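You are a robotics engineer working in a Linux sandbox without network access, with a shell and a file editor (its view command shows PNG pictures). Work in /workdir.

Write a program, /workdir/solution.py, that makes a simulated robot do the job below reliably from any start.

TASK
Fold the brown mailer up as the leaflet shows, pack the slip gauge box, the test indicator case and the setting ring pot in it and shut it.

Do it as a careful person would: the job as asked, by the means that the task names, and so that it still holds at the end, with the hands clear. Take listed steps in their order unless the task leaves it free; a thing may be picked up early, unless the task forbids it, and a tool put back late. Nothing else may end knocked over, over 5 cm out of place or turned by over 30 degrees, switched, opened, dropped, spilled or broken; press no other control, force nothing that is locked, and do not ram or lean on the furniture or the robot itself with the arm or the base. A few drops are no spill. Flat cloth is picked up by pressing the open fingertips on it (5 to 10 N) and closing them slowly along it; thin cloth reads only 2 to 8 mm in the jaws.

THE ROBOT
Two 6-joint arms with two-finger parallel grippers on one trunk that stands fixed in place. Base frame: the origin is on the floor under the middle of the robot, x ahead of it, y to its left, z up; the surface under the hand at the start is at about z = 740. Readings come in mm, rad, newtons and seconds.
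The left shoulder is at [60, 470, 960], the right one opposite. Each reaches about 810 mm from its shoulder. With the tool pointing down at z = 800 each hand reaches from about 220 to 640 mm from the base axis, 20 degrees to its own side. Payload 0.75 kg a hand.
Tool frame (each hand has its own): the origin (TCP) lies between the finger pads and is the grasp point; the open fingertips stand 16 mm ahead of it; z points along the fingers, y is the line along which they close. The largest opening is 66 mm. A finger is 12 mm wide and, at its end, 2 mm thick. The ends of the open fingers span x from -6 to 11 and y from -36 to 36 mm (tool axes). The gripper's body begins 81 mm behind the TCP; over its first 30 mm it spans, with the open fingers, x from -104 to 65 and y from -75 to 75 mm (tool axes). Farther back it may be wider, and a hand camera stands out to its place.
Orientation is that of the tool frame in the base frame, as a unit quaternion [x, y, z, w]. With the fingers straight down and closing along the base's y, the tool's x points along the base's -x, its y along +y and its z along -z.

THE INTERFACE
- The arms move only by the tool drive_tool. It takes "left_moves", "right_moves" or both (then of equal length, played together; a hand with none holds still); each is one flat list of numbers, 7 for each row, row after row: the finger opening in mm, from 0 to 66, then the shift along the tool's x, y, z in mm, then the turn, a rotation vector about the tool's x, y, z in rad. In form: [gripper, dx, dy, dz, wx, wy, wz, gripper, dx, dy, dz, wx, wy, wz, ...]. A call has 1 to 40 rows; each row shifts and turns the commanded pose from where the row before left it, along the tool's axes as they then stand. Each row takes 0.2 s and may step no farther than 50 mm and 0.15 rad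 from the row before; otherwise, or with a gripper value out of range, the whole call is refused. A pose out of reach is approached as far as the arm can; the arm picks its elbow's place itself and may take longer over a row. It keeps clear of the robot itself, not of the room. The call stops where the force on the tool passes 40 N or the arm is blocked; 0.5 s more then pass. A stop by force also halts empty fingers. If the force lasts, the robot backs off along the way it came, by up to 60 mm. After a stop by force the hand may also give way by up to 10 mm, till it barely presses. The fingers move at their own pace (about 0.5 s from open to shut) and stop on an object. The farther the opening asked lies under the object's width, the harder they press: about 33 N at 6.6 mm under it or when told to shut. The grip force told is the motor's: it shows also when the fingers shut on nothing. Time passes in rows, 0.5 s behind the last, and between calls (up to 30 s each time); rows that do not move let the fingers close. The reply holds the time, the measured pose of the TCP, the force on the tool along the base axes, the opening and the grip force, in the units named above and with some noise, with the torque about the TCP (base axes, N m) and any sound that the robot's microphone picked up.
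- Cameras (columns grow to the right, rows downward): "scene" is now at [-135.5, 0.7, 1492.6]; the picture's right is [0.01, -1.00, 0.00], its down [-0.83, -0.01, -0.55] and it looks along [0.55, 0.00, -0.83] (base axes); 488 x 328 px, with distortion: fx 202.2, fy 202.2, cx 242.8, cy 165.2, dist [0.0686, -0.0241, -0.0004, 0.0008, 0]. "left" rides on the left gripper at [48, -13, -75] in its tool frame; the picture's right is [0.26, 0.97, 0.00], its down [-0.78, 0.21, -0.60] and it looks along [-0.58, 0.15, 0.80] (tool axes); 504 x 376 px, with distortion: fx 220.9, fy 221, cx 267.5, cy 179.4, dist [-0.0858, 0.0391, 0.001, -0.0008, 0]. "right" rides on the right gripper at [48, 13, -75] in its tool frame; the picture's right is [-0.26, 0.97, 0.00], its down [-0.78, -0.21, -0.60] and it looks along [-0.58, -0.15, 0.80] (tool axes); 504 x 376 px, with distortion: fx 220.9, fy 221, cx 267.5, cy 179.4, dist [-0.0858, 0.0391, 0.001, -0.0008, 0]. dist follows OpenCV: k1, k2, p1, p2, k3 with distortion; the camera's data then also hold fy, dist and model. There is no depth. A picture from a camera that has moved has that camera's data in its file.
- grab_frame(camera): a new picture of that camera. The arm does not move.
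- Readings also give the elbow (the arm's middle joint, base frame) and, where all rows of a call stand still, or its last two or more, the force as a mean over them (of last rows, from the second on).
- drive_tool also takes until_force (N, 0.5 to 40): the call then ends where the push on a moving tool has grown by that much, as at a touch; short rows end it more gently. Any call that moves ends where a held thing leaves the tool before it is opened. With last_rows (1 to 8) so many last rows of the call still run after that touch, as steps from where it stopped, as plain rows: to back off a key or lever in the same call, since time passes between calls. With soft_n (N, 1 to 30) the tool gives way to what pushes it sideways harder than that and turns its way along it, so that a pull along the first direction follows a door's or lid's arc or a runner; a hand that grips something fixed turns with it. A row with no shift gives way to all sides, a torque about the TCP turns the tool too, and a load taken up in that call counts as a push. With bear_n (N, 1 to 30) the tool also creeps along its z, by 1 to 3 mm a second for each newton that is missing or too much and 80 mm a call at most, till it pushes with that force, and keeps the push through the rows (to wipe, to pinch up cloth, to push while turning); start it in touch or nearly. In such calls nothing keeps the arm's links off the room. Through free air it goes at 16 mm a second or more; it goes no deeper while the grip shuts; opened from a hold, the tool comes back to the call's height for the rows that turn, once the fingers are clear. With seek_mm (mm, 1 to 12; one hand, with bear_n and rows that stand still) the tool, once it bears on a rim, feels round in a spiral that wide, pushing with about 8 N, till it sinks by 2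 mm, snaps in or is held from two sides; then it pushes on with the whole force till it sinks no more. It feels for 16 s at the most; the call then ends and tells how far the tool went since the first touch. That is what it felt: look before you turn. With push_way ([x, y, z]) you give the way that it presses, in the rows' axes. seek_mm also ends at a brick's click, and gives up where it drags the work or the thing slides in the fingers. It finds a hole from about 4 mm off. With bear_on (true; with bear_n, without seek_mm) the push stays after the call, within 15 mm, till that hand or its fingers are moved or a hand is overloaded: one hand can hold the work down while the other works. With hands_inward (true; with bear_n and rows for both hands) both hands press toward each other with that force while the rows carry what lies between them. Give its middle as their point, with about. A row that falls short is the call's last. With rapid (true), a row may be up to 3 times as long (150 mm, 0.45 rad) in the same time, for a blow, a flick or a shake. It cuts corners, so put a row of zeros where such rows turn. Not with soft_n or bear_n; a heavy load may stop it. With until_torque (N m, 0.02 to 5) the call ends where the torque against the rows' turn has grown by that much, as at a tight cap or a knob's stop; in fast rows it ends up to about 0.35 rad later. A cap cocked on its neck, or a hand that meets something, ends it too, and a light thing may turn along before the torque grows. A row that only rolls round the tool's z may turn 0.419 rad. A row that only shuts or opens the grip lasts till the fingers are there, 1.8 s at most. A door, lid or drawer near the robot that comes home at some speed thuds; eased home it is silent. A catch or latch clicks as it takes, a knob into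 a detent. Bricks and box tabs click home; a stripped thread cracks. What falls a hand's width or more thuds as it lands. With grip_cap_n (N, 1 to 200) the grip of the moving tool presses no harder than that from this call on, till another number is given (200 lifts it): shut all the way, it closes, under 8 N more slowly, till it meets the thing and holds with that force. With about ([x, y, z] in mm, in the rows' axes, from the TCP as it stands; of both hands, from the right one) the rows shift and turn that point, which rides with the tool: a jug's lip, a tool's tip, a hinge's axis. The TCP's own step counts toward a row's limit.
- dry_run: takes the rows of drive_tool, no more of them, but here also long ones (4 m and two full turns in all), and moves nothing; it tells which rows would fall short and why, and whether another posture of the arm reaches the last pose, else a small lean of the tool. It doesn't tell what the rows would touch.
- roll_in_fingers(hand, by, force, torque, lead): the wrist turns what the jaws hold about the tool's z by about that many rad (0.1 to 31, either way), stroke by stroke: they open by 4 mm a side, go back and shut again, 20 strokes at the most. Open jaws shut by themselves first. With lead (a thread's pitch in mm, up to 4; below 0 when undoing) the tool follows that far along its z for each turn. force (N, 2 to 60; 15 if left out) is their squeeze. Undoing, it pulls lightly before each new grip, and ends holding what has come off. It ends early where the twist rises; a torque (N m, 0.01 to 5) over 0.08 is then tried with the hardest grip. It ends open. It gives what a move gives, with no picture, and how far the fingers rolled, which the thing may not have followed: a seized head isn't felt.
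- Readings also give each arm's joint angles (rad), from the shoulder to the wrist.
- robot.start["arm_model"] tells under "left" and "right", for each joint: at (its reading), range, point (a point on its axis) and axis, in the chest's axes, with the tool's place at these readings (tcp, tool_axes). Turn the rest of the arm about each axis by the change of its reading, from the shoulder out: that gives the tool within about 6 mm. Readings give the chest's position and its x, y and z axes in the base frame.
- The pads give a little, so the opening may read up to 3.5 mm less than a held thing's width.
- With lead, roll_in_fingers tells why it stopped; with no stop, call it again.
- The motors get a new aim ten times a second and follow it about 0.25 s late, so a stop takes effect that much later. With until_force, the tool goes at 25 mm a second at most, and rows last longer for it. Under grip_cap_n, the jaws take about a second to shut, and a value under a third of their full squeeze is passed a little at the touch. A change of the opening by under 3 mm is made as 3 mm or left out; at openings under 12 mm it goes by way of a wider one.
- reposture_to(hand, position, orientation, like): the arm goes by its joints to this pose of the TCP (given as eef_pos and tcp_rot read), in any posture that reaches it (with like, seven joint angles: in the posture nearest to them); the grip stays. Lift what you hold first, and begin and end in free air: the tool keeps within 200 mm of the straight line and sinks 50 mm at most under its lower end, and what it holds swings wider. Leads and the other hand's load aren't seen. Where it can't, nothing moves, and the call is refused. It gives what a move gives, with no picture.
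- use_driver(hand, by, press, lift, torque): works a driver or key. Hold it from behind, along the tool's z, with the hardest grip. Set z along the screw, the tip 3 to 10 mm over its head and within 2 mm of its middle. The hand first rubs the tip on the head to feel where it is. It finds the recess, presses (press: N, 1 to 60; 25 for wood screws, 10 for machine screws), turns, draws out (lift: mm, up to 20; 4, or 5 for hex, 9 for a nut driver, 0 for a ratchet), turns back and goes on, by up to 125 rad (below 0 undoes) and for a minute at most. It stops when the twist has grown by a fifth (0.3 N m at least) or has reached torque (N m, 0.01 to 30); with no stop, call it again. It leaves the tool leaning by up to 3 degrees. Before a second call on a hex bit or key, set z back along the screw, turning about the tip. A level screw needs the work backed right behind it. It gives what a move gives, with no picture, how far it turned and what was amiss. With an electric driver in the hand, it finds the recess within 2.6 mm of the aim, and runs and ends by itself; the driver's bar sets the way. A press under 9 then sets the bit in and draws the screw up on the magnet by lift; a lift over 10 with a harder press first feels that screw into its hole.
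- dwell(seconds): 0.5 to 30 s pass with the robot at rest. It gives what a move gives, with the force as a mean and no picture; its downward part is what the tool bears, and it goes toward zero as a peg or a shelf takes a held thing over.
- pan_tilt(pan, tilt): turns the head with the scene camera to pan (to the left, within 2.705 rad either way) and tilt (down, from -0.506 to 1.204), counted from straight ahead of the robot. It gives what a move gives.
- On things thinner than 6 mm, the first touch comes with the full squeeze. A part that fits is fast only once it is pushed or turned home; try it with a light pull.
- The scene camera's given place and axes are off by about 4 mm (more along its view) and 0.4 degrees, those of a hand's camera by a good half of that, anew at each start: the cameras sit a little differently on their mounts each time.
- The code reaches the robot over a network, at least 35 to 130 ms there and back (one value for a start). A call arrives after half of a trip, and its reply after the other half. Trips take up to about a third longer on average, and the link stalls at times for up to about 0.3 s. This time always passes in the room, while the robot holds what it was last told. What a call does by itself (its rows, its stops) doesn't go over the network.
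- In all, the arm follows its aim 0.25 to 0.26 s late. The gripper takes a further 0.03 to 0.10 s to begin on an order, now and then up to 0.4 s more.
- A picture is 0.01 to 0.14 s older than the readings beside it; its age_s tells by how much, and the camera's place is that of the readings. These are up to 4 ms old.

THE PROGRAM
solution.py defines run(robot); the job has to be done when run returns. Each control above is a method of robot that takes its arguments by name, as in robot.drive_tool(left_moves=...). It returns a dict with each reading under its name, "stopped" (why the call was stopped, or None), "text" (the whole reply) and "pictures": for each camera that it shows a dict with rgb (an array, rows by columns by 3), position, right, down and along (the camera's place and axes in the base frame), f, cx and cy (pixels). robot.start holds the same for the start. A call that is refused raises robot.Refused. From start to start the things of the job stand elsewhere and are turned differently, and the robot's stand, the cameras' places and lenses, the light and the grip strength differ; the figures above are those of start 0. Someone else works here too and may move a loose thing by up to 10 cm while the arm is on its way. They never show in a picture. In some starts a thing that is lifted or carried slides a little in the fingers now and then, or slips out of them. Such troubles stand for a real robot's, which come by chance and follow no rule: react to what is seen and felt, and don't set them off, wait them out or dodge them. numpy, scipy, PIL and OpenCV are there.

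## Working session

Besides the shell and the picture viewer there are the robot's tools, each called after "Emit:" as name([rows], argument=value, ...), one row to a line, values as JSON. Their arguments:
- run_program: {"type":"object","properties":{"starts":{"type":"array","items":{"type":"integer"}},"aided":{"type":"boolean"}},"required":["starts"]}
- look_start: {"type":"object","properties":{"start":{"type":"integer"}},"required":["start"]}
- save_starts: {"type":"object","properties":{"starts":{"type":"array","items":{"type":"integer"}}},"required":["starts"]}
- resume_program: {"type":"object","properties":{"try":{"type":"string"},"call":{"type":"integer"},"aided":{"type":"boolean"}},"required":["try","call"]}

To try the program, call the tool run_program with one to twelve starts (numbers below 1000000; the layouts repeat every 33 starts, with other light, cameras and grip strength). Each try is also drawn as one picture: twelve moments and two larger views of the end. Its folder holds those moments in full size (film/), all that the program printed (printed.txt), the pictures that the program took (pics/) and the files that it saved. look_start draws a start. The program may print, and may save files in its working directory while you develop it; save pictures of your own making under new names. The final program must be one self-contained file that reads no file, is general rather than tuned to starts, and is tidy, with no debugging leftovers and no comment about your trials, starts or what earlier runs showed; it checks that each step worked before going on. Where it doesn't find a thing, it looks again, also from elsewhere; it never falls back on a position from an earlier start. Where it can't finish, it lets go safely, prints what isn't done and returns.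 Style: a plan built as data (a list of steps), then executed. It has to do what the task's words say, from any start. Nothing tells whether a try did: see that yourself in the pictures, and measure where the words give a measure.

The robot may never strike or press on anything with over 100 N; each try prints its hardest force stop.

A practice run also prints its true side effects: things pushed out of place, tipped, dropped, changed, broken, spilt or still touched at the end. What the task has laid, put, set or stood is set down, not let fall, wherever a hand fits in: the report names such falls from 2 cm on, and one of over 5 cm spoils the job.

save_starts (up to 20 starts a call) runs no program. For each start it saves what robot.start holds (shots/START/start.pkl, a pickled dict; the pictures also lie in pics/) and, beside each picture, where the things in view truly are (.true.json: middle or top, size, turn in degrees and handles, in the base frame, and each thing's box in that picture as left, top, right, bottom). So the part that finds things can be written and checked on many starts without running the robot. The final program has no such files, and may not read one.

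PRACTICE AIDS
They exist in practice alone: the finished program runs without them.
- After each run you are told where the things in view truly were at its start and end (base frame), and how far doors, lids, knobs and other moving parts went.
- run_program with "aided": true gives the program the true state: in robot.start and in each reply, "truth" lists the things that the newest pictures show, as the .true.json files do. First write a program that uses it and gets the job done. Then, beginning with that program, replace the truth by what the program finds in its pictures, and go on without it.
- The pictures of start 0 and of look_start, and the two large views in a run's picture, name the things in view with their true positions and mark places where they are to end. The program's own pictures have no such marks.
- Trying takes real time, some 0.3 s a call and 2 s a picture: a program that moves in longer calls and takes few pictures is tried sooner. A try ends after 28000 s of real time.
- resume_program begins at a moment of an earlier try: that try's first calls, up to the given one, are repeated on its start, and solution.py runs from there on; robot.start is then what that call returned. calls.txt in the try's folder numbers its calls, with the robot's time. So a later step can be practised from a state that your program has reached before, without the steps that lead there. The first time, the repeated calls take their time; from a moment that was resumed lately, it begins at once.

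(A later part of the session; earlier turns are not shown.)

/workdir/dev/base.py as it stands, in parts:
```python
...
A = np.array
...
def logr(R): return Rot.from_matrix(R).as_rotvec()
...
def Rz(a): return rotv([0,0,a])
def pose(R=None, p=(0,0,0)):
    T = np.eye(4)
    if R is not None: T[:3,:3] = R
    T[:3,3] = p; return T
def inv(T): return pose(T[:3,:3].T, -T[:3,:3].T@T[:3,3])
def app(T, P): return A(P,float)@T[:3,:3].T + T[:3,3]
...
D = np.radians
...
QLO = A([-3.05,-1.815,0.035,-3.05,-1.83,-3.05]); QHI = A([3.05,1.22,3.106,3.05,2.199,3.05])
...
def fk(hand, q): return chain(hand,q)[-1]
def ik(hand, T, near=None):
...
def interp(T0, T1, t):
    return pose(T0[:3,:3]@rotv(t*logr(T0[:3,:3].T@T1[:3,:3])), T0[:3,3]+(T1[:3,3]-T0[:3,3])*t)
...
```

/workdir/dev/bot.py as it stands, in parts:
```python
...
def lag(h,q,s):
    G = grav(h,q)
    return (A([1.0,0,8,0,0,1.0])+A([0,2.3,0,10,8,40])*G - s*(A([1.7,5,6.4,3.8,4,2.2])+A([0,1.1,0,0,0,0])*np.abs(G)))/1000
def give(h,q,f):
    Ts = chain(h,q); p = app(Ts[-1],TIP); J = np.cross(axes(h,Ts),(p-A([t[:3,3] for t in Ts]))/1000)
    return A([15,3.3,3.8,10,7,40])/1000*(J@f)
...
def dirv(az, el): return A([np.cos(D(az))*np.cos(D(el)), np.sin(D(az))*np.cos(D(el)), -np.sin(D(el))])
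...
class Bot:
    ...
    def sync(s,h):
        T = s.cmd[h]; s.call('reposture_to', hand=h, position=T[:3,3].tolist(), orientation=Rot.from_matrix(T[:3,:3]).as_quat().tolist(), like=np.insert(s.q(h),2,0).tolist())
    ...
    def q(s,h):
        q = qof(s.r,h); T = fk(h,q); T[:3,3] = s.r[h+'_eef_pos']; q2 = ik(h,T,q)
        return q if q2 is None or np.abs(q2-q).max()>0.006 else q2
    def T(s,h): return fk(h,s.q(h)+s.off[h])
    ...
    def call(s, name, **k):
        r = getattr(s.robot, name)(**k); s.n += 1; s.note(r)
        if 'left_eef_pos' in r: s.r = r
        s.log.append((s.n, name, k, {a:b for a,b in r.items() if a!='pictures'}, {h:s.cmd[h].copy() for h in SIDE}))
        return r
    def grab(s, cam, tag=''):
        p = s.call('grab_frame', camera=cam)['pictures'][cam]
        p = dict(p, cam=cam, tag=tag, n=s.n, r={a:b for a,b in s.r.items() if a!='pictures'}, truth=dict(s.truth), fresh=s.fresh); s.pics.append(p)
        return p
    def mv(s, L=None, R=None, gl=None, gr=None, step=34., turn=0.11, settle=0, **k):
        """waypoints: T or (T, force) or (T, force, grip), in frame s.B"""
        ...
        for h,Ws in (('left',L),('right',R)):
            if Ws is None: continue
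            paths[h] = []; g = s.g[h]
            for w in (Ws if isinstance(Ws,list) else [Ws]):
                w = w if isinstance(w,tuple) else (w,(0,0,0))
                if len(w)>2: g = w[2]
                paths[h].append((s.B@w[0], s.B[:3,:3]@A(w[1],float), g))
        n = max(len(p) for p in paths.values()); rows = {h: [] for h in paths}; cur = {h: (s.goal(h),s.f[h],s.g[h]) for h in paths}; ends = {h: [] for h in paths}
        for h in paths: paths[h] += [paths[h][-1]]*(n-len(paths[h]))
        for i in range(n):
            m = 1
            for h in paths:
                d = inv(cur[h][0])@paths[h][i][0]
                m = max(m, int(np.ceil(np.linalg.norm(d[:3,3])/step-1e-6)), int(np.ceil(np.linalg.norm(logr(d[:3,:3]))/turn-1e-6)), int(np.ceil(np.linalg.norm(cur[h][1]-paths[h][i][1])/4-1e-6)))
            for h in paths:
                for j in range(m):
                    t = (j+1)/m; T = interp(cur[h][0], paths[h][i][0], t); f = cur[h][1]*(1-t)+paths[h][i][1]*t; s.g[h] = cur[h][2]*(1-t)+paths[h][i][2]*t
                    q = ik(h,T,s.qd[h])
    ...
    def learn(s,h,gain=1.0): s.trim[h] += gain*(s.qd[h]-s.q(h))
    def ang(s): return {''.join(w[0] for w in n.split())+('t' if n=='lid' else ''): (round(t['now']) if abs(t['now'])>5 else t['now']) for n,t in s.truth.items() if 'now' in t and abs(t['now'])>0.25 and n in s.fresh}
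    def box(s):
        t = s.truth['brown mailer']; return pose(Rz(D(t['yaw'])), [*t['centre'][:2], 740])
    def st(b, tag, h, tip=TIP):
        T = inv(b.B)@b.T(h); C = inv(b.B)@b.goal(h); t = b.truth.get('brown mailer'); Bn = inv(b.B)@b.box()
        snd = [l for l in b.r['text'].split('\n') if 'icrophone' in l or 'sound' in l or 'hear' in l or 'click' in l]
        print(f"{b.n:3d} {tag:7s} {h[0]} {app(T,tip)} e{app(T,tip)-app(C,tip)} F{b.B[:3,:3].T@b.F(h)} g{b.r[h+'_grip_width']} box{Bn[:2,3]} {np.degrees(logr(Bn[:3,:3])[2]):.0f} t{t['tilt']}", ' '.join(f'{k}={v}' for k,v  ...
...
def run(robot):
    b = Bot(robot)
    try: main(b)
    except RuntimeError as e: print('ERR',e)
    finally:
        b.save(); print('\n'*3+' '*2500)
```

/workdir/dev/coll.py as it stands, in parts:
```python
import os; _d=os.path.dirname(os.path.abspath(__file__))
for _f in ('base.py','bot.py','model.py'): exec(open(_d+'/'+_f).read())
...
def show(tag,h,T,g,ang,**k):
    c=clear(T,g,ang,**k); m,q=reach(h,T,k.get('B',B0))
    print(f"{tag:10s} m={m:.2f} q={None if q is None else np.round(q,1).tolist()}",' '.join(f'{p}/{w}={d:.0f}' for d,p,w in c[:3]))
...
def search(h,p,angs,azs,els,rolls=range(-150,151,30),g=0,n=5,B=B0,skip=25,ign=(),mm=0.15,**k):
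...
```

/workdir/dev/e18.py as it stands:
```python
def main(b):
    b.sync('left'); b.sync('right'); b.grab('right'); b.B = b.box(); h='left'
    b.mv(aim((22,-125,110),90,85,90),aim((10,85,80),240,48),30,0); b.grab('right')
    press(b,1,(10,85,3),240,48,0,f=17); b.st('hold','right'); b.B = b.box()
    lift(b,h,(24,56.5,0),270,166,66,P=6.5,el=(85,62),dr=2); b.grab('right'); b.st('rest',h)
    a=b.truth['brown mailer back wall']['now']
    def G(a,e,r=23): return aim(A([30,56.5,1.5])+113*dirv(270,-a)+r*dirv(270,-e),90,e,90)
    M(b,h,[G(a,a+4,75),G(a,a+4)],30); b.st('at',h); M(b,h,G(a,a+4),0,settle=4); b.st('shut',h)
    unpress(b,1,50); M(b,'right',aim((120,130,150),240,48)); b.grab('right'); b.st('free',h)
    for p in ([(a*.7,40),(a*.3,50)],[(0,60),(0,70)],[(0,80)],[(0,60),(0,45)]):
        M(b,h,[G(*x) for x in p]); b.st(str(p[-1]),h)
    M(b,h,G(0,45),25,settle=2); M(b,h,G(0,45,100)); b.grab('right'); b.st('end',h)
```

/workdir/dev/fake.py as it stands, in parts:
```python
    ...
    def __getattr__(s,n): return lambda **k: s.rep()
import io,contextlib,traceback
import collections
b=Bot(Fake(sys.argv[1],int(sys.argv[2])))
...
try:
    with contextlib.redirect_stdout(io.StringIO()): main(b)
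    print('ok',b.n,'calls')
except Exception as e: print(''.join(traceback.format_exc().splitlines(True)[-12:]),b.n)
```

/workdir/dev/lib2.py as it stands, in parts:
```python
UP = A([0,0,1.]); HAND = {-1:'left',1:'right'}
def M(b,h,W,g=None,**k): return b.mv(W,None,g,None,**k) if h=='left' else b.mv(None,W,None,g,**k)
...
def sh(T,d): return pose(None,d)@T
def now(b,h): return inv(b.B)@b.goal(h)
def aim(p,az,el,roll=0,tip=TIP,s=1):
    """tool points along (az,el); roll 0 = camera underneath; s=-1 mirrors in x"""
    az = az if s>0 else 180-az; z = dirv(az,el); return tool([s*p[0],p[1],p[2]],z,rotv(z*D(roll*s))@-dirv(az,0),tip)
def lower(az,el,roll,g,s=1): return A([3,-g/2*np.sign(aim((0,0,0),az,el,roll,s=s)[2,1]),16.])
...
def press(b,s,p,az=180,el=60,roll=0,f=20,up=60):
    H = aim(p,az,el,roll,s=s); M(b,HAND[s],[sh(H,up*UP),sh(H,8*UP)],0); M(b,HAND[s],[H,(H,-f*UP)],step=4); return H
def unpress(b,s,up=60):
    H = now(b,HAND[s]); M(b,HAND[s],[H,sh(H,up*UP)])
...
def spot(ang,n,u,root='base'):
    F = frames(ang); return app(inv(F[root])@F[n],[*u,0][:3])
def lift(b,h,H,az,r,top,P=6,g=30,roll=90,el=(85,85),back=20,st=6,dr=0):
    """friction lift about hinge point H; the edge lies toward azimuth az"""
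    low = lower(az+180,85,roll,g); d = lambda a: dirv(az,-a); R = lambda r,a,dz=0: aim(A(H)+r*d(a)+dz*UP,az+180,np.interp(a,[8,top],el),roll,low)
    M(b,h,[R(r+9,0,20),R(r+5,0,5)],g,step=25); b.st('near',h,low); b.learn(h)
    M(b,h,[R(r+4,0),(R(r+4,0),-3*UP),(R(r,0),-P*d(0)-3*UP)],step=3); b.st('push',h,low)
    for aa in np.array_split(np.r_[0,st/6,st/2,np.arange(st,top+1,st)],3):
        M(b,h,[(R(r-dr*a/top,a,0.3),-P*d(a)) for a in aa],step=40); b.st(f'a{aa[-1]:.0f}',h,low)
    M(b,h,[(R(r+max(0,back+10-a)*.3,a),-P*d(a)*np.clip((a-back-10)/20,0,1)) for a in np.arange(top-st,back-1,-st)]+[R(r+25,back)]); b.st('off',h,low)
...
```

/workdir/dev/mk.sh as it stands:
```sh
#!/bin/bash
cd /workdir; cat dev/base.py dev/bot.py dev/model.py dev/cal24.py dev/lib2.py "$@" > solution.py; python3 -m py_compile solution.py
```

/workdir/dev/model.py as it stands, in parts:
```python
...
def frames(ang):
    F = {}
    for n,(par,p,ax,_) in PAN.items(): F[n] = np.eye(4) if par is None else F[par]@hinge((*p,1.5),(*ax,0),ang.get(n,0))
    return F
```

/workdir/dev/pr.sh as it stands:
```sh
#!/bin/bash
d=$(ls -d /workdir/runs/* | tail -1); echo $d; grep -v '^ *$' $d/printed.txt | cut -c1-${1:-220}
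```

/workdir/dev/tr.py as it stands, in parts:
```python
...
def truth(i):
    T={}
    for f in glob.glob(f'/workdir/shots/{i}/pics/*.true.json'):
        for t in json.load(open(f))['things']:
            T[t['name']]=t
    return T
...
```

Emit:
resume_program(try="027_start24", call=22, aided=true)

```text
start 24: the program crashed; ended at 55 s after 14 calls; force stops 0; side effects: parcel back is still touched; picture: runs/032_start24/film.png
truly, at the start (base frame, mm): brown mailer middle [348.0, -96.0, 741.0], turned -87.0 degrees; slip gauge box middle [553.0, 241.0, 754.0], turned -89.0 degrees; brown mailer inside top [352.0, -96.0, 743.0], turned -87.0 degrees; test indicator case middle [473.0, 246.0, 754.0], turned -98.0 degrees; setting ring pot middle [395.0, 250.0, 754.0], turned -93.0 degrees; outgoing tray middle [473.0, 246.0, 747.0], turned -93.0 degrees; red banana plug middle [552.0, 345.0, 746.0], turned -90.0 degrees; red banana plug middle [552.0, 385.0, 746.0], turned -90.0 degrees; yellow banana plug middle [552.0, 430.0, 746.0], turned -90.0 degrees; brown mailer front wall middle [265.0, -99.0, 741.0], turned to 0.0 degrees (shut 90.0, open 0.0); brown mailer left front ear middle [261.0, 20.0, 741.0], turned to -0.0 degrees (shut 90.0, open 0.0); brown mailer left outer wall middle [342.0, 29.0, 741.0], turned to -0.0 degrees (shut 90.0, open 0.0); brown mailer left inner wall middle [340.0, 88.0, 741.0], turned to 0.0 degrees (shut 90.0, open 0.0); brown mailer left wall top middle [341.0, 59.0, 741.0], turned to 0.0 degrees (shut 90.0, open 0.0); brown mailer right front ear middle [272.0, -219.0, 741.0], turned to -0.0 degrees (shut 90.0, open 0.0); brown mailer back wall middle [431.0, -92.0, 741.0], turned to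 -0.0 degrees (shut 90.0, open 0.0)
truly, at the end (base frame, mm): brown mailer middle [419.0, -44.0, 742.0], turned -149.0 degrees; brown mailer inside top [421.0, -48.0, 743.0], turned -149.0 degrees; test indicator case middle [473.0, 246.0, 754.0], turned -98.0 degrees; setting ring pot middle [395.0, 250.0, 754.0], turned -93.0 degrees; brown mailer back wall middle [463.0, -115.0, 741.0], turned to 0.1 degrees (shut 90.0, open 0.0); brown mailer lid middle [505.0, -185.0, 742.0], turned to 0.1 degrees (shut 90.0, open 0.0); brown mailer front wall middle [376.0, 26.0, 742.0], turned to 0.8 degrees (shut 90.0, open 0.0); brown mailer right back ear middle [360.0, -177.0, 742.0], turned to 0.0 degrees (shut 90.0, open 0.0); brown mailer right lid wing middle [415.0, -241.0, 742.0], turned to 0.1 degrees (shut 90.0, open 0.0); brown mailer right front ear middle [275.0, -37.0, 742.0], turned to 0.0 degrees (shut 90.0, open 0.0); brown mailer left back ear middle [564.0, -52.0, 742.0], turned to 0.0 degrees (shut 90.0, open 0.0); brown mailer left lid wing middle [597.0, -130.0, 742.0], turned to 0.0 degrees (shut 90.0, open 0.0); brown mailer right outer wall middle [313.0, -110.0, 742.0], turned to 0.4 degrees (shut 90.0, open 0.0); brown mailer tuck flap middle [546.0, -251.0, 742.0], turned to -0.0 degrees (shut 90.0, open 0.0); brown mailer left outer wall middle [526.0, 21.0, 742.0], turned to 0.5 degrees (shut 90.0, open 0.0); brown mailer right wall top middle [287.0, -125.0, 742.0], turned to 0.2 degrees (shut 90.0, open 0.0)
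truly, parts that move: brown mailer front wall turns from 90 (shut) to 0 (open) degrees: 0 at the start, 0 to 3 on the way, 0.8 at the end; brown mailer left front ear turns from 90 (shut) to 0 (open) degrees: -0 at the start, -0 to -0 on the way, 0 at the end; brown mailer left outer wall turns from 90 (shut) to 0 (open) degrees: -0 at the start, -0 to 0.5 on the way, 0.5 at the end; brown mailer left inner wall turns from 90 (shut) to 0 (open) degrees: 0 at the start, 0 to 0 on the way, 0 at the end; brown mailer left wall top turns from 90 (shut) to 0 (open) degrees: 0 at the start, 0 to 0 on the way, 0 at the end; brown mailer right front ear turns from 90 (shut) to 0 (open) degrees: -0 at the start, -0 to 0.1 on the way, 0 at the end; brown mailer back wall turns from 90 (shut) to 0 (open) degrees: -0 at the start, -0 to 10.2 on the way, 0.1 at the end; brown mailer tuck flap turns from 90 (shut) to 0 (open) degrees: 0 at the start, 0 to 0 on the way, -0 at the end
                                                                                                                                                                                                                                                                                                                                                                                                                                                                                                                                                                                                                                                                                                                                                                                                                                                                                                                                                                                                                                                                                                                                                                                                                                                                                                                                                                                                                                                                      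                                                                                                                                                                                                                                                                                                                                                                                                                                                                                                                                                                                                                      
Traceback (most recent call last):
  File "solution.py", line 167, in run
    try: main(b)
         ~~~~^^^
  File "solution.py", line 253, in main
    a=b.truth['brown mailer back wall']['now']
      ~~~~~~~^^^^^^^^^^^^^^^^^^^^^^^^^^
KeyError: 'brown mailer back wall'
```

```bash
cd /workdir && dev/pr.sh
```

```text
/workdir/runs/032_start24
  7 hold    r [ 7.6 85.4  6.4] e[-2.4  0.4  3.4] F[ 0.5  1.4 24. ] g0.0 box[-0.5 -0.9] 0 t0  
  8 near    l [  23.  -114.5    4.9] e[-1.   0.  -0.1] F[-0.2 -3.5  1.5] g30.0 box[0. 0.] 0 t0  
  9 push    l [  24.1 -107.7   -0.1] e[ 0.1  1.8 -0.1] F[-0.5 -6.7  2.5] g30.8 box[0. 0.] 0 t0  
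 10 a12     l [  23.9 -104.6   32.7] e[-0.1  0.9 -2.1] F[ 0.   2.2 -3.3] g30.8 box[-0.3  1.4] 0 t10 fw=3.0 bw=10 row=1.2 
 11 a42     l [ 25.7 -65.3 105.9] e[ 1.7  0.6 -4.6] F[ 0.8  1.1 -1.3] g30.0 box[0. 0.] 0 t0 fw=0.8 row=0.4 low=0.5 
 12 a66     l [ 25.9 -12.2 139.4] e[  1.9  -2.  -10.7] F[-0.4 -4.1  0.4] g30.0 box[0. 0.] 0 t0 fw=0.8 row=0.4 low=0.5 
 13 off     l [  25.  -120.7   64.7] e[ 1.   2.3 -0.6] F[ 0.7  5.6 -1.5] g30.0 box[0. 0.] 0 t0 fw=0.8 row=0.4 low=0.5 
 14 rest    l [  25.  -105.9   67.3] e[ 1.   2.3 -0.6] F[ 0.7  5.6 -1.5] g30.0 box[0. 0.] 0 t0 fw=0.8 row=0.4 low=0.5 
Traceback (most recent call last):
  File "solution.py", line 167, in run
    try: main(b)
         ~~~~^^^
  File "solution.py", line 253, in main
    a=b.truth['brown mailer back wall']['now']
      ~~~~~~~^^^^^^^^^^^^^^^^^^^^^^^^^^
KeyError: 'brown mailer back wall'
```

```bash
cd /workdir && python3 - <<'E'
s=open('dev/lib2.py').read()
i=s.index('def lift(')
s=s[:i]+'''def lift(b,h,H,az,r,top,P=6,T=2,g=30,roll=90,el=(85,85),back=20,st=6,dr=0):
    """friction lift about hinge point H; the edge lies toward azimuth az"""
    low = lower(az+180,85,roll,g); d = lambda a: dirv(az,-a); H = A(H,float)
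    R = lambda r,a,dz=0: aim(H+r*d(a)+dz*UP,az+180,np.interp(a,[8,top],el),roll,low); tip = lambda: app(inv(b.B)@b.T(h),low)
    M(b,h,[R(r+9,0,20),R(r+5,0,5)],g,step=25); b.st('near',h,low); b.learn(h)
    M(b,h,[R(r+4,0),(R(r+4,0),-3*UP),(R(r,0),-P*d(0)-4*UP)],step=3); b.st('push',h,low)
    H += tip()-H-r*d(0); M(b,h,(R(r,0),-P*d(0)-3*UP)); b.st('push',h,low)
    F = lambda a: -P*np.interp(a,[25,60],[1,.6])*d(a)+T*np.interp(a,[0,15,25],[0,1,.8])*d(a+90)
    for aa in np.array_split(np.r_[0,st/6,st/2,np.arange(st,top+1,st)],3):
        M(b,h,[(R(r-dr*a/top,a),F(a)) for a in aa],step=40); b.st(f'a{aa[-1]:.0f}',h,low)
    M(b,h,[(R(r+max(0,back+10-a)*.3,a),F(a)*np.clip((a-back-10)/20,0,1)) for a in np.arange(top-st,back-1,-st)]+[R(r+25,back)]); b.st('off',h,low)
'''
open('dev/lib2.py','w').write(s)
s=open('dev/e18.py').read().replace("b.truth['brown mailer back wall']","b.truth['back wall']").replace("P=6.5,el=(85,62),dr=2","P=11,T=2.3,el=(85,62),dr=2").replace('f=17','f=20')
open('dev/e18.py','w').write(s)
s=open('dev/bot.py').read().replace("    except RuntimeError as e: print('ERR',e)","    except Exception as e: print('ERR',repr(e))")
open('dev/bot.py','w').write(s)
E
dev/mk.sh dev/e18.py
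```

```text
(no output)
```

Emit:
resume_program(try="027_start24", call=22, aided=true)

```text
start 24: the program ran to its end; ended at 66 s after 21 calls; force stops 0; side effects: parcel front is still touched; picture: runs/033_start24/film.png
truly, at the start (base frame, mm): brown mailer middle [348.0, -96.0, 741.0], turned -87.0 degrees; slip gauge box middle [553.0, 241.0, 754.0], turned -89.0 degrees; brown mailer inside top [352.0, -96.0, 743.0], turned -87.0 degrees; test indicator case middle [473.0, 246.0, 754.0], turned -98.0 degrees; setting ring pot middle [395.0, 250.0, 754.0], turned -93.0 degrees; outgoing tray middle [473.0, 246.0, 747.0], turned -93.0 degrees; red banana plug middle [552.0, 345.0, 746.0], turned -90.0 degrees; red banana plug middle [552.0, 385.0, 746.0], turned -90.0 degrees; yellow banana plug middle [552.0, 430.0, 746.0], turned -90.0 degrees; brown mailer front wall middle [265.0, -99.0, 741.0], turned to 0.0 degrees (shut 90.0, open 0.0); brown mailer left front ear middle [261.0, 20.0, 741.0], turned to -0.0 degrees (shut 90.0, open 0.0); brown mailer left outer wall middle [342.0, 29.0, 741.0], turned to -0.0 degrees (shut 90.0, open 0.0); brown mailer left inner wall middle [340.0, 88.0, 741.0], turned to 0.0 degrees (shut 90.0, open 0.0); brown mailer left wall top middle [341.0, 59.0, 741.0], turned to 0.0 degrees (shut 90.0, open 0.0); brown mailer right front ear middle [272.0, -219.0, 741.0], turned to -0.0 degrees (shut 90.0, open 0.0); brown mailer back wall middle [431.0, -92.0, 741.0], turned to -0.0 degrees (shut 90.0, open 0.0)
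truly, at the end (base frame, mm): brown mailer middle [421.0, -50.0, 752.0], turned -148.0 degrees; slip gauge box middle [553.0, 241.0, 754.0], turned -89.0 degrees; brown mailer inside top [423.0, -53.0, 753.0], turned -148.0 degrees; test indicator case middle [473.0, 246.0, 754.0], turned -98.0 degrees; brown mailer front wall middle [381.0, 14.0, 780.0], turned to 30.3 degrees (shut 90.0, open 0.0); brown mailer right front ear middle [280.0, -49.0, 780.0], turned to 0.0 degrees (shut 90.0, open 0.0); brown mailer right outer wall middle [315.0, -116.0, 753.0], turned to 1.2 degrees (shut 90.0, open 0.0); brown mailer right lid wing middle [416.0, -244.0, 765.0], turned to 0.2 degrees (shut 90.0, open 0.0); brown mailer left front ear middle [484.0, 76.0, 779.0], turned to 0.0 degrees (shut 90.0, open 0.0); brown mailer right wall top middle [289.0, -131.0, 753.0], turned to 0.2 degrees (shut 90.0, open 0.0); brown mailer right back ear middle [361.0, -181.0, 747.0], turned to 0.2 degrees (shut 90.0, open 0.0); brown mailer back wall middle [464.0, -119.0, 747.0], turned to 23.2 degrees (shut 90.0, open 0.0); brown mailer right inner wall middle [265.0, -147.0, 754.0], turned to -0.0 degrees (shut 90.0, open 0.0); brown mailer left outer wall middle [527.0, 16.0, 753.0], turned to 1.4 degrees (shut 90.0, open 0.0); brown mailer lid middle [506.0, -187.0, 765.0], turned to 0.3 degrees (shut 90.0, open 0.0); brown mailer tuck flap middle [545.0, -251.0, 782.0], turned to -0.0 degrees (shut 90.0, open 0.0)
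truly, parts that move: brown mailer front wall turns from 90 (shut) to 0 (open) degrees: 0 at the start, 0 to 30.3 on the way, 30.3 at the end; brown mailer left front ear turns from 90 (shut) to 0 (open) degrees: -0 at the start, -0 to -0 on the way, 0 at the end; brown mailer left outer wall turns from 90 (shut) to 0 (open) degrees: -0 at the start, -0 to 1.5 on the way, 1.4 at the end; brown mailer left inner wall turns from 90 (shut) to 0 (open) degrees: 0 at the start, 0 to 0 on the way, 0 at the end; brown mailer left wall top turns from 90 (shut) to 0 (open) degrees: 0 at the start, 0 to 0 on the way, 0 at the end; brown mailer right front ear turns from 90 (shut) to 0 (open) degrees: -0 at the start, -0 to 0.1 on the way, 0 at the end; brown mailer back wall turns from 90 (shut) to 0 (open) degrees: -0 at the start, -0 to 63.5 on the way, 23.2 at the end; brown mailer tuck flap turns from 90 (shut) to 0 (open) degrees: 0 at the start, 0 to 0 on the way, -0 at the end
```

```bash
cd /workdir && dev/pr.sh
```

```text
/workdir/runs/033_start24
  7 hold    r [ 7.4 85.4  6.4] e[-2.6  0.4  3.4] F[ 0.3  1.  26.4] g0.0 box[-1.4 -0.3] 0 t0  
  8 near    l [  23.2 -114.4    4.9] e[-0.8  0.1 -0.1] F[-0.2 -3.4  1.5] g30.0 box[0. 0.] 0 t0  
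  9 push    l [  24.  -107.3   -0.4] e[ 0.   2.2 -0.4] F[ -0.4 -11.    3.9] g32.0 box[0. 0.] 0 t0  
 10 push    l [  24.  -107.2   -0.4] e[-0.1  0.2 -0. ] F[ -0.6 -16.1   4.5] g32.4 box[0. 0.] 0 t0  
 11 a12     l [  23.9 -103.1   32.4] e[-0.2  0.2 -1.6] F[-0.1 -6.4 -0.5] g32.8 box[0.5 0.9] 0 t10 fw=4.0 bw=10 row=1.2 
 12 a42     l [ 23.5 -65.4 110.1] e[-0.6 -1.6  0.3] F[-1.3 -8.   3.1] g31.6 box[ 1.  13.4] 1 t39 fw=9 bw=38 row=2.5 lt=0.3 
 13 a66     l [ 22.4  -7.9 152.6] e[-1.7  0.1  3.2] F[-0.1 -8.9  9.6] g30.0 box[-0.2 32.8] 0 t64 fw=9 bw=64 row=2.3 lt=0.4 
 14 off     l [  23.4 -119.8   64.2] e[-0.7  1.  -0.7] F[-0.4  5.3 -0.5] g30.0 box[0.9 5.3] 0 t23 fw=1.0 bw=23 row=2.3 lt=0.4 
 15 rest    l [  23.3 -105.1   66.7] e[-0.8  1.  -0.8] F[-0.4  5.3 -0.5] g30.0 box[0.9 5.3] 0 t23 fw=1.0 bw=23 row=2.3 lt=0.4 
 16 at      l [ 28.8 -67.8  56.4] e[-1.2  0.2  0.3] F[ 1.  -2.2  2.6] g30.0 box[0.9 5.3] 0 t23 fw=1.0 bw=23 row=2.4 lt=0.4 
 17 shut    l [ 29.  -67.1  56.3] e[-1.   0.9  0.2] F[-0.1 -4.8  3.3] g2.0 box[0.  5.8] 0 t24 fw=2.4 bw=23 row=2.5 lt=0.4 
 20 free    l [ 28.9 -66.6  56.4] e[-1.1  1.4  0.3] F[-0.  -2.8  1.4] g2.0 box[0.5 6.7] 1 t23 fw=2.8 bw=23 row=1.2 low=1.5 lt=0.4 
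ERR RuntimeError("left hand out of reach, approached as far as the arm can: row 5 (row 5: the arm can't take that pose from this posture; short by 3.0 mm and 0.035 rad)")
```

```bash
cd /workdir && python3 - <<'E'
s=open('dev/bot.py').read()
old=s[s.index("            for h in paths:\n                for j in range(m):"):s.index("        for h in paths:\n            rows[h] += [[s.g[h],0,0,0,0,0,0]]*settle")]
new='''            t = 0
            while t < 1-1e-9:
                for k2 in range(5):
                    u = min(1,t+1/m/2**k2); Q = {h: ik(h,interp(cur[h][0],paths[h][i][0],u),s.qd[h]) for h in paths}
                    for h in paths:
                        if Q[h] is None: raise RuntimeError('unreachable %s %s'%(h,interp(cur[h][0],paths[h][i][0],u)[:3,3]))
                    if max(np.abs(Q[h]-s.off[h]-s.qd[h]).max() for h in paths) < 0.25: break
                t = u
                for h in paths:
                    f = cur[h][1]*(1-t)+paths[h][i][1]*t; s.g[h] = cur[h][2]*(1-t)+paths[h][i][2]*t; q = Q[h]-s.off[h]
                    if (q<QLO).any() or (q>QHI).any(): raise RuntimeError('limit %s %s'%(h,np.round(q,2).tolist()))
                    if abs(q[4])<0.12 and k2: print('singular',h,np.round(q,2).tolist())
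                    qv = q+give(h,q,f); s.s[h] = np.clip(s.s[h]+(qv-s.qv[h])/0.002,-1,1); s.qd[h] = q; s.qv[h] = qv; s.f[h] = f
                    Tc = fk(h, qv-lag(h,q,s.s[h])+s.trim[h]); d = inv(s.cmd[h])@Tc; s.cmd[h] = Tc
                    rows[h].append([s.g[h], *d[:3,3], *logr(d[:3,:3])]); ends[h].append(Tc)
            for h in paths: cur[h] = paths[h][i]
'''
s=s.replace(old,new); open('dev/bot.py','w').write(s)
s=open('dev/fake.py').read()
s=s.replace("    with contextlib.redirect_stdout(io.StringIO()): main(b)\n    print('ok',b.n,'calls')","    o=io.StringIO()\n    with contextlib.redirect_stdout(o): main(b)\n    print('ok',b.n,'calls',[l for l in o.getvalue().split('\\n') if 'singular' in l][:3])")
s=s.replace("import io,contextlib","import io,contextlib") .replace("try:\n    o=io","b.now=lambda n,d=0: d\ntry:\n    o=io")
open('dev/fake.py','w').write(s)
s=open('dev/bot.py').read().replace("    def box(s):","    def now(s,n,d=0): return s.truth[n]['now'] if n in s.truth else d\n    def box(s):")
open('dev/bot.py','w').write(s)
E
cat > dev/e19.py <<'E'
def main(b):
    b.sync('left'); b.sync('right'); b.grab('right'); b.B = b.box(); h='left'
    b.mv(aim((24,-125,110),90,85,90),aim((10,85,80),240,48),30,0); b.grab('right')
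    press(b,1,(10,85,3),240,48,0,f=20); b.st('hold','right'); b.B = b.box()
    lift(b,h,(24,56.5,0),270,166,66,P=10,T=2.3,el=(85,62),dr=1); b.grab('right'); b.st('rest',h)
    a=b.now('back wall',24)
    def G(a,e,r=23):
        F=frames(dict(bw=a,fw=e-a)); return inv(F['bw'])@F['fw']@aim((45-(r-23)*.47,-56.5-r,1.5),65,0,90)
    M(b,h,[G(a,a+6,70),G(a,a+6)],30); b.st('at',h); M(b,h,G(a,a+6),0,settle=4); b.st('shut',h)
    unpress(b,1,50); M(b,'right',aim((120,130,150),240,48)); b.grab('right'); b.st('free',h)
    for p in ([(a*.7,40),(a*.3,50)],[(0,60),(0,70)],[(0,80)],[(0,60),(0,45)]):
        M(b,h,[G(*x) for x in p]); b.st(str(p[-1]),h)
    M(b,h,G(0,45),25,settle=2); M(b,h,G(0,45,100)); b.grab('right'); b.st('end',h)
E
dev/mk.sh dev/e19.py; python3 dev/fake.py 027_start24 8
```

```text
ok 27 calls []
```

```bash
cd /workdir && cat >> dev/e19.py <<'E'
    M(b,h,aim((0,-150,130),90,50)); h='right'; b.B=b.box(); a=b.now('back wall',26)
    def G(a,e,r=22):
        F=frames(dict(bw=a,tuck=e-a)); return F['tuck']@aim((45,219+r,1.5),270,0,90)
    M(b,h,[aim((70,290,170),260,35,90),G(a,a+6,72)],30); b.grab(h); M(b,h,G(a,a+6)); b.st('at',h); M(b,h,G(a,a+6),0,settle=4); b.st('shut',h)
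    for p in ([(a*.7,45),(a*.3,60)],[(0,80),(0,105)],[(0,80),(0,50)]):
        M(b,h,[G(*x) for x in p]); b.st(str(p[-1]),h)
    M(b,h,[G(10,60),G(a,a+50)]); M(b,h,G(a,a+50),25,settle=2); M(b,h,G(a,a+50,90)); b.grab('right'); b.st('end',h)
E
dev/mk.sh dev/e19.py; python3 dev/fake.py 027_start24 8
```

```text
ok 39 calls []
```

Emit:
resume_program(try="027_start24", call=22, aided=true)

```text
start 24: the program ran to its end; ended at 96 s after 39 calls; force stops 0; side effects: none; picture: runs/034_start24/film.png
truly, at the start (base frame, mm): brown mailer middle [348.0, -96.0, 741.0], turned -87.0 degrees; slip gauge box middle [553.0, 241.0, 754.0], turned -89.0 degrees; brown mailer inside top [352.0, -96.0, 743.0], turned -87.0 degrees; test indicator case middle [473.0, 246.0, 754.0], turned -98.0 degrees; setting ring pot middle [395.0, 250.0, 754.0], turned -93.0 degrees; outgoing tray middle [473.0, 246.0, 747.0], turned -93.0 degrees; red banana plug middle [552.0, 345.0, 746.0], turned -90.0 degrees; red banana plug middle [552.0, 385.0, 746.0], turned -90.0 degrees; yellow banana plug middle [552.0, 430.0, 746.0], turned -90.0 degrees; brown mailer front wall middle [265.0, -99.0, 741.0], turned to 0.0 degrees (shut 90.0, open 0.0); brown mailer left front ear middle [261.0, 20.0, 741.0], turned to -0.0 degrees (shut 90.0, open 0.0); brown mailer left outer wall middle [342.0, 29.0, 741.0], turned to -0.0 degrees (shut 90.0, open 0.0); brown mailer left inner wall middle [340.0, 88.0, 741.0], turned to 0.0 degrees (shut 90.0, open 0.0); brown mailer left wall top middle [341.0, 59.0, 741.0], turned to 0.0 degrees (shut 90.0, open 0.0); brown mailer right front ear middle [272.0, -219.0, 741.0], turned to -0.0 degrees (shut 90.0, open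 0.0); brown mailer back wall middle [431.0, -92.0, 741.0], turned to -0.0 degrees (shut 90.0, open 0.0)
truly, at the end (base frame, mm): brown mailer middle [419.0, -47.0, 741.0], turned -148.0 degrees; slip gauge box middle [553.0, 241.0, 754.0], turned -89.0 degrees; brown mailer inside top [421.0, -50.0, 743.0], turned -148.0 degrees; test indicator case middle [473.0, 246.0, 754.0], turned -98.0 degrees; setting ring pot middle [395.0, 250.0, 754.0], turned -93.0 degrees; brown mailer tuck flap middle [534.0, -230.0, 821.0], turned to 49.2 degrees (shut 90.0, open 0.0); brown mailer lid middle [503.0, -180.0, 780.0], turned to 0.3 degrees (shut 90.0, open 0.0); brown mailer right lid wing middle [413.0, -238.0, 780.0], turned to 0.2 degrees (shut 90.0, open 0.0); brown mailer front wall middle [375.0, 23.0, 742.0], turned to 0.8 degrees (shut 90.0, open 0.0); brown mailer left front ear middle [477.0, 86.0, 742.0], turned to 0.0 degrees (shut 90.0, open 0.0); brown mailer right front ear middle [274.0, -41.0, 742.0], turned to 0.0 degrees (shut 90.0, open 0.0); brown mailer left lid wing middle [593.0, -125.0, 780.0], turned to 0.1 degrees (shut 90.0, open 0.0); black banana plug middle [552.0, -425.0, 746.0], turned -90.0 degrees; brown mailer back wall middle [462.0, -116.0, 751.0], turned to 20.7 degrees (shut 90.0, open 0.0); brown mailer right back ear middle [360.0, -178.0, 750.0], turned to 0.1 degrees (shut 90.0, open 0.0); black banana plug middle [552.0, -465.0, 746.0], turned -90.0 degrees
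truly, parts that move: brown mailer front wall turns from 90 (shut) to 0 (open) degrees: 0 at the start, 0 to 7.7 on the way, 0.8 at the end; brown mailer left front ear turns from 90 (shut) to 0 (open) degrees: -0 at the start, -0 to -0 on the way, 0 at the end; brown mailer left outer wall turns from 90 (shut) to 0 (open) degrees: -0 at the start, -0 to 1.3 on the way, 0.8 at the end; brown mailer left inner wall turns from 90 (shut) to 0 (open) degrees: 0 at the start, 0 to 0 on the way, 0 at the end; brown mailer left wall top turns from 90 (shut) to 0 (open) degrees: 0 at the start, 0 to 0 on the way, 0 at the end; brown mailer right front ear turns from 90 (shut) to 0 (open) degrees: -0 at the start, -0 to 0.1 on the way, 0 at the end; brown mailer back wall turns from 90 (shut) to 0 (open) degrees: -0 at the start, -0 to 63.3 on the way, 20.7 at the end; brown mailer tuck flap turns from 90 (shut) to 0 (open) degrees: 0 at the start, 0 to 101.2 on the way, 49.2 at the end
```

```bash
cd /workdir && dev/pr.sh
```

```text
/workdir/runs/034_start24
  7 hold    r [ 7.6 85.4  6.4] e[-2.4  0.4  3.4] F[ 1.2  1.5 24.8] g0.0 box[-1.4 -0.3] 0 t0  
  8 near    l [  23.6 -114.2    5.3] e[-0.4  0.3  0.3] F[-0.1 -3.4  1.5] g30.0 box[0. 0.] 0 t0  
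  9 push    l [  23.7 -107.4   -0.5] e[-0.3  2.1 -0.5] F[ -0.6 -11.9   3. ] g31.6 box[0. 0.] 0 t0  
 10 push    l [  23.7 -107.2   -0.5] e[-0.   0.3 -0. ] F[  0.3 -15.4   4.5] g32.0 box[0. 0.] 0 t0  
 11 a12     l [  23.5 -103.2   33.1] e[-0.2  0.5 -0.9] F[ 0.1 -4.9 -0.7] g32.4 box[0.5 0.9] 0 t10 fw=3.9 bw=10 row=1.2 
 12 a42     l [ 23.  -65.7 109.7] e[-0.7 -1.4 -0.4] F[-0.5 -6.6  2.1] g31.2 box[ 1.  13.4] 1 t39 fw=8 bw=38 row=2.4 lt=0.4 
 13 a66     l [ 22.4  -9.2 152.2] e[-1.3 -0.6  1.9] F[ -0.4 -10.4   7.9] g30.0 box[ 0.7 32.2] 1 t64 fw=8 bw=63 row=2.3 lt=0.4 
 14 off     l [  23.7 -119.6   64.5] e[-0.   1.3 -0.4] F[ 0.6  3.9 -1.3] g30.0 box[0.9 5.3] 1 t23 fw=1.0 bw=23 row=2.2 lt=0.4 
 15 rest    l [  23.6 -104.8   67. ] e[-0.1  1.3 -0.4] F[ 0.6  3.9 -1.3] g30.0 box[0.9 5.3] 1 t23 fw=1.0 bw=23 row=2.2 lt=0.4 
 16 at      l [ 48.1 -67.3  57.7] e[3.1 0.4 1.2] F[ 0.2 -2.   1.2] g30.0 box[1.7 4.8] 1 t19 fw=0.8 bw=19 row=3.5 lt=0.4 
 17 shut    l [ 46.1 -65.7  57.9] e[1.1 2.1 1.3] F[ 0.3 -2.4  1.4] g0.0 box[1.7 4.8] 1 t19 fw=0.8 bw=19 row=3.5 lt=0.3 
 20 free    l [ 45.9 -65.2  58. ] e[0.9 2.5 1.4] F[ 0.4 -1.6  0.8] g0.0 box[0.3 4.5] 1 t19 fw=0.8 bw=19 row=1.3 low=1.3 lt=0.3 
 21 (6.869999999999999, 50) l [ 45.1 -68.9  33.4] e[0.1 1.6 0.8] F[ 0.5 -3.6  1.3] g0.0 box[1.  1.7] 1 t6 fw=0.8 bw=19 row=1.3 low=1.3 lt=0.3 
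 22 (0, 70) l [ 45.1 -64.8  22.5] e[ 0.1 -0.4 -0.6] F[ 1.1 -4.9  0.9] g0.0 box[0.5 0.9] 1 t0 fw=0.8 bw=19 row=0.9 low=0.9 lt=0.3 
 23 (0, 80) l [ 45.8 -60.8  23.5] e[ 0.8 -0.3 -0.7] F[ 1.  -5.1  1.2] g0.0 box[0.5 0.9] 1 t0 fw=0.8 bw=19 row=0.9 low=0.9 lt=0.3 
 24 (0, 45) l [ 44.9 -72.1  19.9] e[-0.1  0.6  2.1] F[-0.3  0.7  0.4] g0.0 box[0.5 0.9] 1 t0 fw=0.8 bw=19 row=0.9 low=0.9 lt=0.3 
 27 end     l [   8.8 -125.1   73.3] e[-0.1  2.1  1.1] F[-0.5  2.8 -2.1] g25.0 box[0.5 0.9] 1 t0 fw=0.8 bw=19 row=0.9 low=0.9 lt=0.3 
 31 at      r [ 44.6 228.1  64.5] e[-0.4 -1.6 -0.5] F[-5.7  2.9 -3.1] g30.0 box[0. 0.] 0 t0 fw=0.8 bw=19 low=0.9 lt=0.3 
 32 shut    r [ 44.7 228.3  65.9] e[-0.3 -1.3  0.9] F[-5.2  2.7 -0.5] g2.0 box[0. 0.] 0 t0 fw=0.8 tf=3.6 bw=20 low=0.9 lt=0.3 
 33 (5.819999999999999, 60) r [ 43.4 230.3  39.6] e[-1.6  1.1  2.6] F[-5.5  1.9  0.1] g2.7 box[-0.3  1.4] 0 t15 fw=0.8 tf=45 bw=20 low=0.9 lt=3.0 
 34 (0, 105) r [ 43.7 213.6  24.2] e[-1.3  0.3  1.4] F[-1.1 -0.5  2.4] g2.3 box[-0.6  2.8] 0 t21 fw=0.8 tf=101 bw=20 row=0.8 lt=1.3 
 35 (0, 50) r [ 45.  234.   19.1] e[-0.   0.9  0.7] F[ 3.4 -2.   2. ] g2.0 box[1.8 4.8] 0 t20 fw=0.8 tf=49 bw=20 low=0.9 lt=0.3 
 39 end     r [ 44.8 243.2 139.7] e[-0.2  1.7 -0.1] F[-0.8  0.6 -1.7] g25.0 box[1.9 1.2] 0 t0 fw=0.8 tf=49 bw=21 low=0.8 lt=0.3 
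```

```bash
cd /workdir && sed -i 's/rotv(z\*D(roll\*s))@-dirv(az,0),tip)/rotv(z*D(roll*s))@dirv(az,el+90),tip)/' dev/lib2.py && grep -n "dirv(az,el+90)" dev/lib2.py | cut -c1-60 && dev/mk.sh dev/e19.py; python3 dev/fake.py 027_start24 8; cat > /tmp/c1.py <<'E'
exec(open('/workdir/dev/coll.py').read().replace("os.path.abspath(__file__)","'/workdir/dev/x'"))
B=pose(Rz(D(-149)),[419,-46,740])
# back over-fold: holder and pusher
for hp,az,el,ro in (((0,-35,3),90,48,90),((0,-35,3),70,48,90),((0,-35,3),70,48,-90),((0,-35,3),70,45,0),((-30,-35,3),60,48,90),((-30,-35,3),60,48,130),((-30,-35,3),60,48,-130)):
    H=aim(hp,az,el,ro); print(hp,az,el,ro)
    for a in (105,115,125): show(f' a{a}','left',H,0,dict(fw=32,bw=a,tuck=49),B=B,skip=25,ign=('base',))
E
python3 /tmp/c1.py
```

```text
8:    az = az if s>0 else 180-az; z = dirv(az,el); return to
Traceback (most recent call last):
  File "/workdir/dev/fake.py", line 29, in <module>
    with contextlib.redirect_stdout(o): main(b)
                                        ~~~~^^^
  File "<string>", line 264, in main
  File "<string>", line 200, in M
  File "<string>", line 142, in mv
RuntimeError: limit left [0.84, 0.47, 1.93, 1.34, 0.37, -3.09]
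 15
(0, -35, 3) 90 48 90
 a105      m=-0.04 q=[0.9, 0.8, 1.6, 1.9, 0.1, 2.7] fm/fw=3 fp/fw=19 cam/fw=23
 a115      m=-0.04 q=[0.9, 0.8, 1.6, 1.9, 0.1, 2.7] fm/fw=3 rail/tuck=17 fp/fw=19
 a125      m=-0.04 q=[0.9, 0.8, 1.6, 1.9, 0.1, 2.7] rail/tuck=0 fm/fw=3 body/tuck=15
(0, -35, 3) 70 48 90
 a105      m=0.06 q=[0.8, 0.8, 1.6, 1.3, 0.4, 3.0] fm/fw=0 fp/fw=17 cam/fw=17
 a115      m=0.06 q=[0.8, 0.8, 1.6, 1.3, 0.4, 3.0] fm/fw=0 rail/tuck=14 fp/fw=17
 a125      m=0.06 q=[0.8, 0.8, 1.6, 1.3, 0.4, 3.0] rail/tuck=0 fm/fw=0 body/tuck=4
(0, -35, 3) 70 48 -90
 a105      m=0.27 q=[0.8, 0.8, 1.6, 1.3, 0.4, -0.1] fp/fw=2 fm/fw=18 rail/fw=18
 a115      m=0.27 q=[0.8, 0.8, 1.6, 1.3, 0.4, -0.1] fp/fw=2 rail/tuck=13 fm/fw=18
 a125      m=0.27 q=[0.8, 0.8, 1.6, 1.3, 0.4, -0.1] rail/lid=0 fp/fw=2 body/tuck=3
(0, -35, 3) 70 45 0
 a105      m=0.28 q=[0.8, 0.8, 1.6, 1.5, 0.4, -1.9] fm/fw=6 fp/fw=9 cam/fw=10
 a115      m=0.28 q=[0.8, 0.8, 1.6, 1.5, 0.4, -1.9] block/tuck=0 fm/fw=6 fp/fw=9
 a125      m=0.28 q=[0.8, 0.8, 1.6, 1.5, 0.4, -1.9] block/tuck=0 fm/fw=6 fp/fw=9
(-30, -35, 3) 60 48 90
 a105      m=0.07 q=[0.7, 0.9, 1.5, 1.1, 0.6, 3.0] fm/fw=0 fp/fw=16 rail/fw=16
 a115      m=0.07 q=[0.7, 0.9, 1.5, 1.1, 0.6, 3.0] fm/fw=0 rail/tuck=13 fp/fw=16
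 a125      m=0.07 q=[0.7, 0.9, 1.5, 1.1, 0.6, 3.0] rail/lid=0 fm/fw=0 body/tuck=6
(-30, -35, 3) 60 48 130
 a105      m=0.35 q=[0.7, 0.9, 1.5, 1.1, 0.6, 2.3] fm/fw=0 fp/fw=8 rail/lfe=11
 a115      m=0.35 q=[0.7, 0.9, 1.5, 1.1, 0.6, 2.3] fm/fw=0 fp/fw=8 rail/lfe=11
 a125      m=0.35 q=[0.7, 0.9, 1.5, 1.1, 0.6, 2.3] body/tuck=0 cam/tuck=0 fm/fw=0
(-30, -35, 3) 60 48 -130
 a105      m=0.34 q=[0.7, 0.9, 1.4, 1.1, 0.6, 0.5] fp/fw=0 fm/fw=15 rail/fw=18
 a115      m=0.34 q=[0.7, 0.9, 1.4, 1.1, 0.6, 0.5] fp/fw=0 rail/tuck=13 fm/fw=15
 a125      m=0.34 q=[0.7, 0.9, 1.4, 1.1, 0.6, 0.5] body/tuck=0 cam/tuck=0 fp/fw=0
```

```bash
cd /workdir && cat > /tmp/c1.py <<'E'
exec(open('/workdir/dev/coll.py').read().replace("os.path.abspath(__file__)","'/workdir/dev/x'"))
B=pose(Rz(D(-149)),[419,-46,740])
angs=[dict(fw=f,bw=88,tuck=49) for f in (50,100,125)]
for p in ((85,5,3),(85,18,3),(65,10,3)):
    search('right',p,angs,(160,175,190),(40,50,60),range(-120,121,30),B=B,ign=('base','row','rwt','riw'),n=4)
E
time python3 /tmp/c1.py
```

```text
right
  (85, 5, 3)
  (14, 175, 50, 90, 0.31, 'rail/rlw')
  (2, 160, 50, 90, 0.46, 'fm/rfe')
  (1, 190, 40, 60, 0.33, 'block/rlw')
  (1, 175, 50, 0, 0.3, 'rail/rlw')
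right
  (85, 18, 3)
  (4, 160, 50, 90, 0.45, 'rail/rlw')
  (2, 160, 50, 0, 0.45, 'rail/rlw')
  (1, 175, 50, 90, 0.3, 'rail/rlw')
  (1, 160, 50, -90, 0.45, 'fp/rfe')
right
  (65, 10, 3)
  (1, 175, 50, 90, 0.28, 'block/rlw')
  (0, 190, 50, 120, 0.16, 'block/rlw')
  (0, 190, 50, 90, 0.16, 'block/rlw')
  (0, 190, 50, 60, 0.15, 'block/rlw')
real	0m3.663s
user	0m3.638s
sys	0m0.208s
```

```bash
cd /workdir && cat > dev/s1.py <<'E'
def open_up(b):
    h='left'
    b.mv(aim((24,-125,110),90,85,-90),aim((10,85,80),240,48),30,0); b.grab('right')
    press(b,1,(10,85,3),240,48,0,f=20); b.st('hold','right'); b.B = b.box()
    lift(b,h,(24,56.5,0),270,166,66,P=10,T=2.3,roll=-90,el=(85,62),dr=1); b.grab('right'); b.st('rest',h)
    a=b.now('back wall',24)
    def G(a,e,r=23):
        F=frames(dict(bw=a,fw=e-a)); return inv(F['bw'])@F['fw']@aim((45-(r-23)*.47,-56.5-r,1.5),65,0,-90)
    M(b,h,[G(a,a+6,75),G(a,a+6)],30); b.st('at',h); M(b,h,G(a,a+6),0,settle=4); b.st('shut',h)
    unpress(b,1,50); M(b,'right',aim((120,130,150),240,48)); b.grab('right'); b.st('free',h)
    for p in ([(a*.7,40),(a*.3,50)],[(0,60),(0,72)],[(0,55),(0,42)]):
        M(b,h,[G(*x) for x in p]); b.st(str(p[-1]),h)
    M(b,h,G(0,42),25,settle=2); M(b,h,G(0,42,100)); b.grab('right'); b.st('end',h)
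def tuck(b):
    h='right'; b.B=b.box(); a=b.now('back wall',22)
    def G(a,e,r=22):
        F=frames(dict(bw=a,tuck=e-a)); return F['tuck']@aim((45,219+r,1.5),270,0,90)
    M(b,h,[aim((70,290,170),260,35,90),G(a,a+6,72)],30); b.grab(h); M(b,h,G(a,a+6)); b.st('at',h); M(b,h,G(a,a+6),0,settle=4); b.st('shut',h)
    for p in ([(a*.7,45),(a*.3,60),(0,80),(0,105)],[(0,80),(0,50)]):
        M(b,h,[G(*x) for x in p]); b.st(str(p[-1]),h)
    M(b,h,[G(10,60),G(a,a+50)]); M(b,h,G(a,a+50),25,settle=2); M(b,h,G(a,a+50,90)); b.grab('right'); b.st('end',h)
def back(b,top=150,wait=15):
    h='right'; b.B=b.box(); a0=b.now('back wall',21); o=(90,48,-90)
    def R(a,r=None,off=0):
        r=r or np.interp(a,[45,80,115,135],[140,100,50,42]); return aim(spot(dict(bw=a),'bw',(30,56.5+r,-off)),245,np.interp(a,[85,150],[20,60]))
    b.mv([aim((0,-90,110),80,48,-90),aim((0,-30,70),80,48,-90)],[aim((50,300,130),245,20),aim((60,260,45),245,20)],0,0); b.grab(h)
    H=press(b,-1,(0,-30,3),80,48,-90,f=18); b.st('hold','left')
    M(b,h,[aim((32,195,36),245,20)]); b.st('under',h)
    for aa in ((30,40,50),(60,70,80),(90,100,110),(120,)):
        M(b,h,[R(a) for a in aa]); b.st(f'a{aa[-1]}',h)
    b.mv([H,sh(H,-130*H[:3,2]),aim((-20,-230,120),80,45,-90)],R(120)); b.st('left',h)
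    for aa in ((125,130),(140,top)):
        M(b,h,[R(a) for a in aa]); b.st(f'a{aa[-1]}',h)
    b.call('dwell',seconds=wait); b.st('held',h)
    M(b,h,[R(a,42) for a in (135,120,105,90)]+[R(80,42,15),aim((90,160,90),245,35)]); b.grab(h); b.st('rest',h)
def front(b,top=150,wait=15):
    h='left'; b.B=b.box(); o=(175,50,90)
    def R(a,r=None,off=0):
        r=r or np.interp(a,[90,115,135],[44,46,38]); return aim(spot(dict(fw=a),'fw',(30,-56.5-r,-off)),70,np.interp(a,[60,150],[38,60]))
    b.mv([aim((10,-150,60),70,40),aim((20,-125,12),70,40)],[aim((200,120,130),200,45,45),aim((170,5,110),*o)],0,0); b.grab(h)
    H=aim((112,5,3),*o); M(b,'right',[sh(H,8*UP)]); M(b,'right',[H,(H,-18*UP)],step=4); b.st('hold','right')
    M(b,h,aim((30,-92,6),70,40)); b.st('under',h)
    for aa in ((30,45,60),(75,90,105),(120,)):
        M(b,h,[R(a) for a in aa]); b.st(f'a{aa[-1]}',h)
    b.mv(R(120),[H,sh(H,-110*H[:3,2])]); b.st('left',h)
    for aa in ((125,130),(140,top)):
        M(b,h,[R(a) for a in aa]); b.st(f'a{aa[-1]}',h)
    b.call('dwell',seconds=wait); b.st('held',h)
    M(b,h,[R(a,38) for a in (135,120,105,90)]+[R(80,38,15),aim((0,-150,110),70,45)]); b.grab(h); b.st('rest',h)
E
cat > dev/e20.py <<'E'
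def main(b):
    b.sync('left'); b.sync('right'); b.grab('right'); b.B = b.box()
    open_up(b); tuck(b); back(b); front(b)
E
dev/mk.sh dev/s1.py dev/e20.py; python3 dev/fake.py 027_start24 8
```

```text
Traceback (most recent call last):
  File "/workdir/dev/fake.py", line 29, in <module>
    with contextlib.redirect_stdout(o): main(b)
                                        ~~~~^^^
  File "<string>", line 307, in main
  File "<string>", line 295, in front
  File "<string>", line 142, in mv
RuntimeError: limit right [0.78, -0.13, 2.66, 3.15, 0.18, -2.13]
 51
```

```bash
cd /workdir && cat >> dev/lib2.py <<'E'
def jpath(b,h,T,n=8,T0=None):
    q0 = b.qd[h]+b.off[h] if T0 is None else ik(h,b.B@T0); q1 = ik(h,b.B@T)
    if q1 is None: raise RuntimeError('unreachable goal %s'%h)
    return [inv(b.B)@fk(h,q0+(q1-q0)*(i+1)/n) for i in range(n)]
E
python3 - <<'E'
s=open('/workdir/dev/s1.py').read()
s=s.replace("b.mv([aim((10,-150,60),70,40),aim((20,-125,12),70,40)],[aim((200,120,130),200,45,45),aim((170,5,110),*o)],0,0); b.grab(h)",
"M(b,'right',aim((210,130,110),245,45)); b.mv(aim((10,-150,60),70,40),jpath(b,'right',aim((205,10,100),*o)),0,0); b.mv(aim((20,-125,12),70,40),aim((145,5,45),*o)); b.grab(h)")
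open('/workdir/dev/s1.py','w').write(s)
E
dev/mk.sh dev/s1.py dev/e20.py; python3 dev/fake.py 027_start24 8
```

```text
ok 68 calls ['singular left [1.0, 0.67, 1.66, -0.79, 0.11, -0.66]', 'singular left [1.0, 0.7, 1.65, -0.97, 0.09, -0.49]', 'singular left [1.0, 0.73, 1.65, -1.18, 0.08, -0.28]']
```

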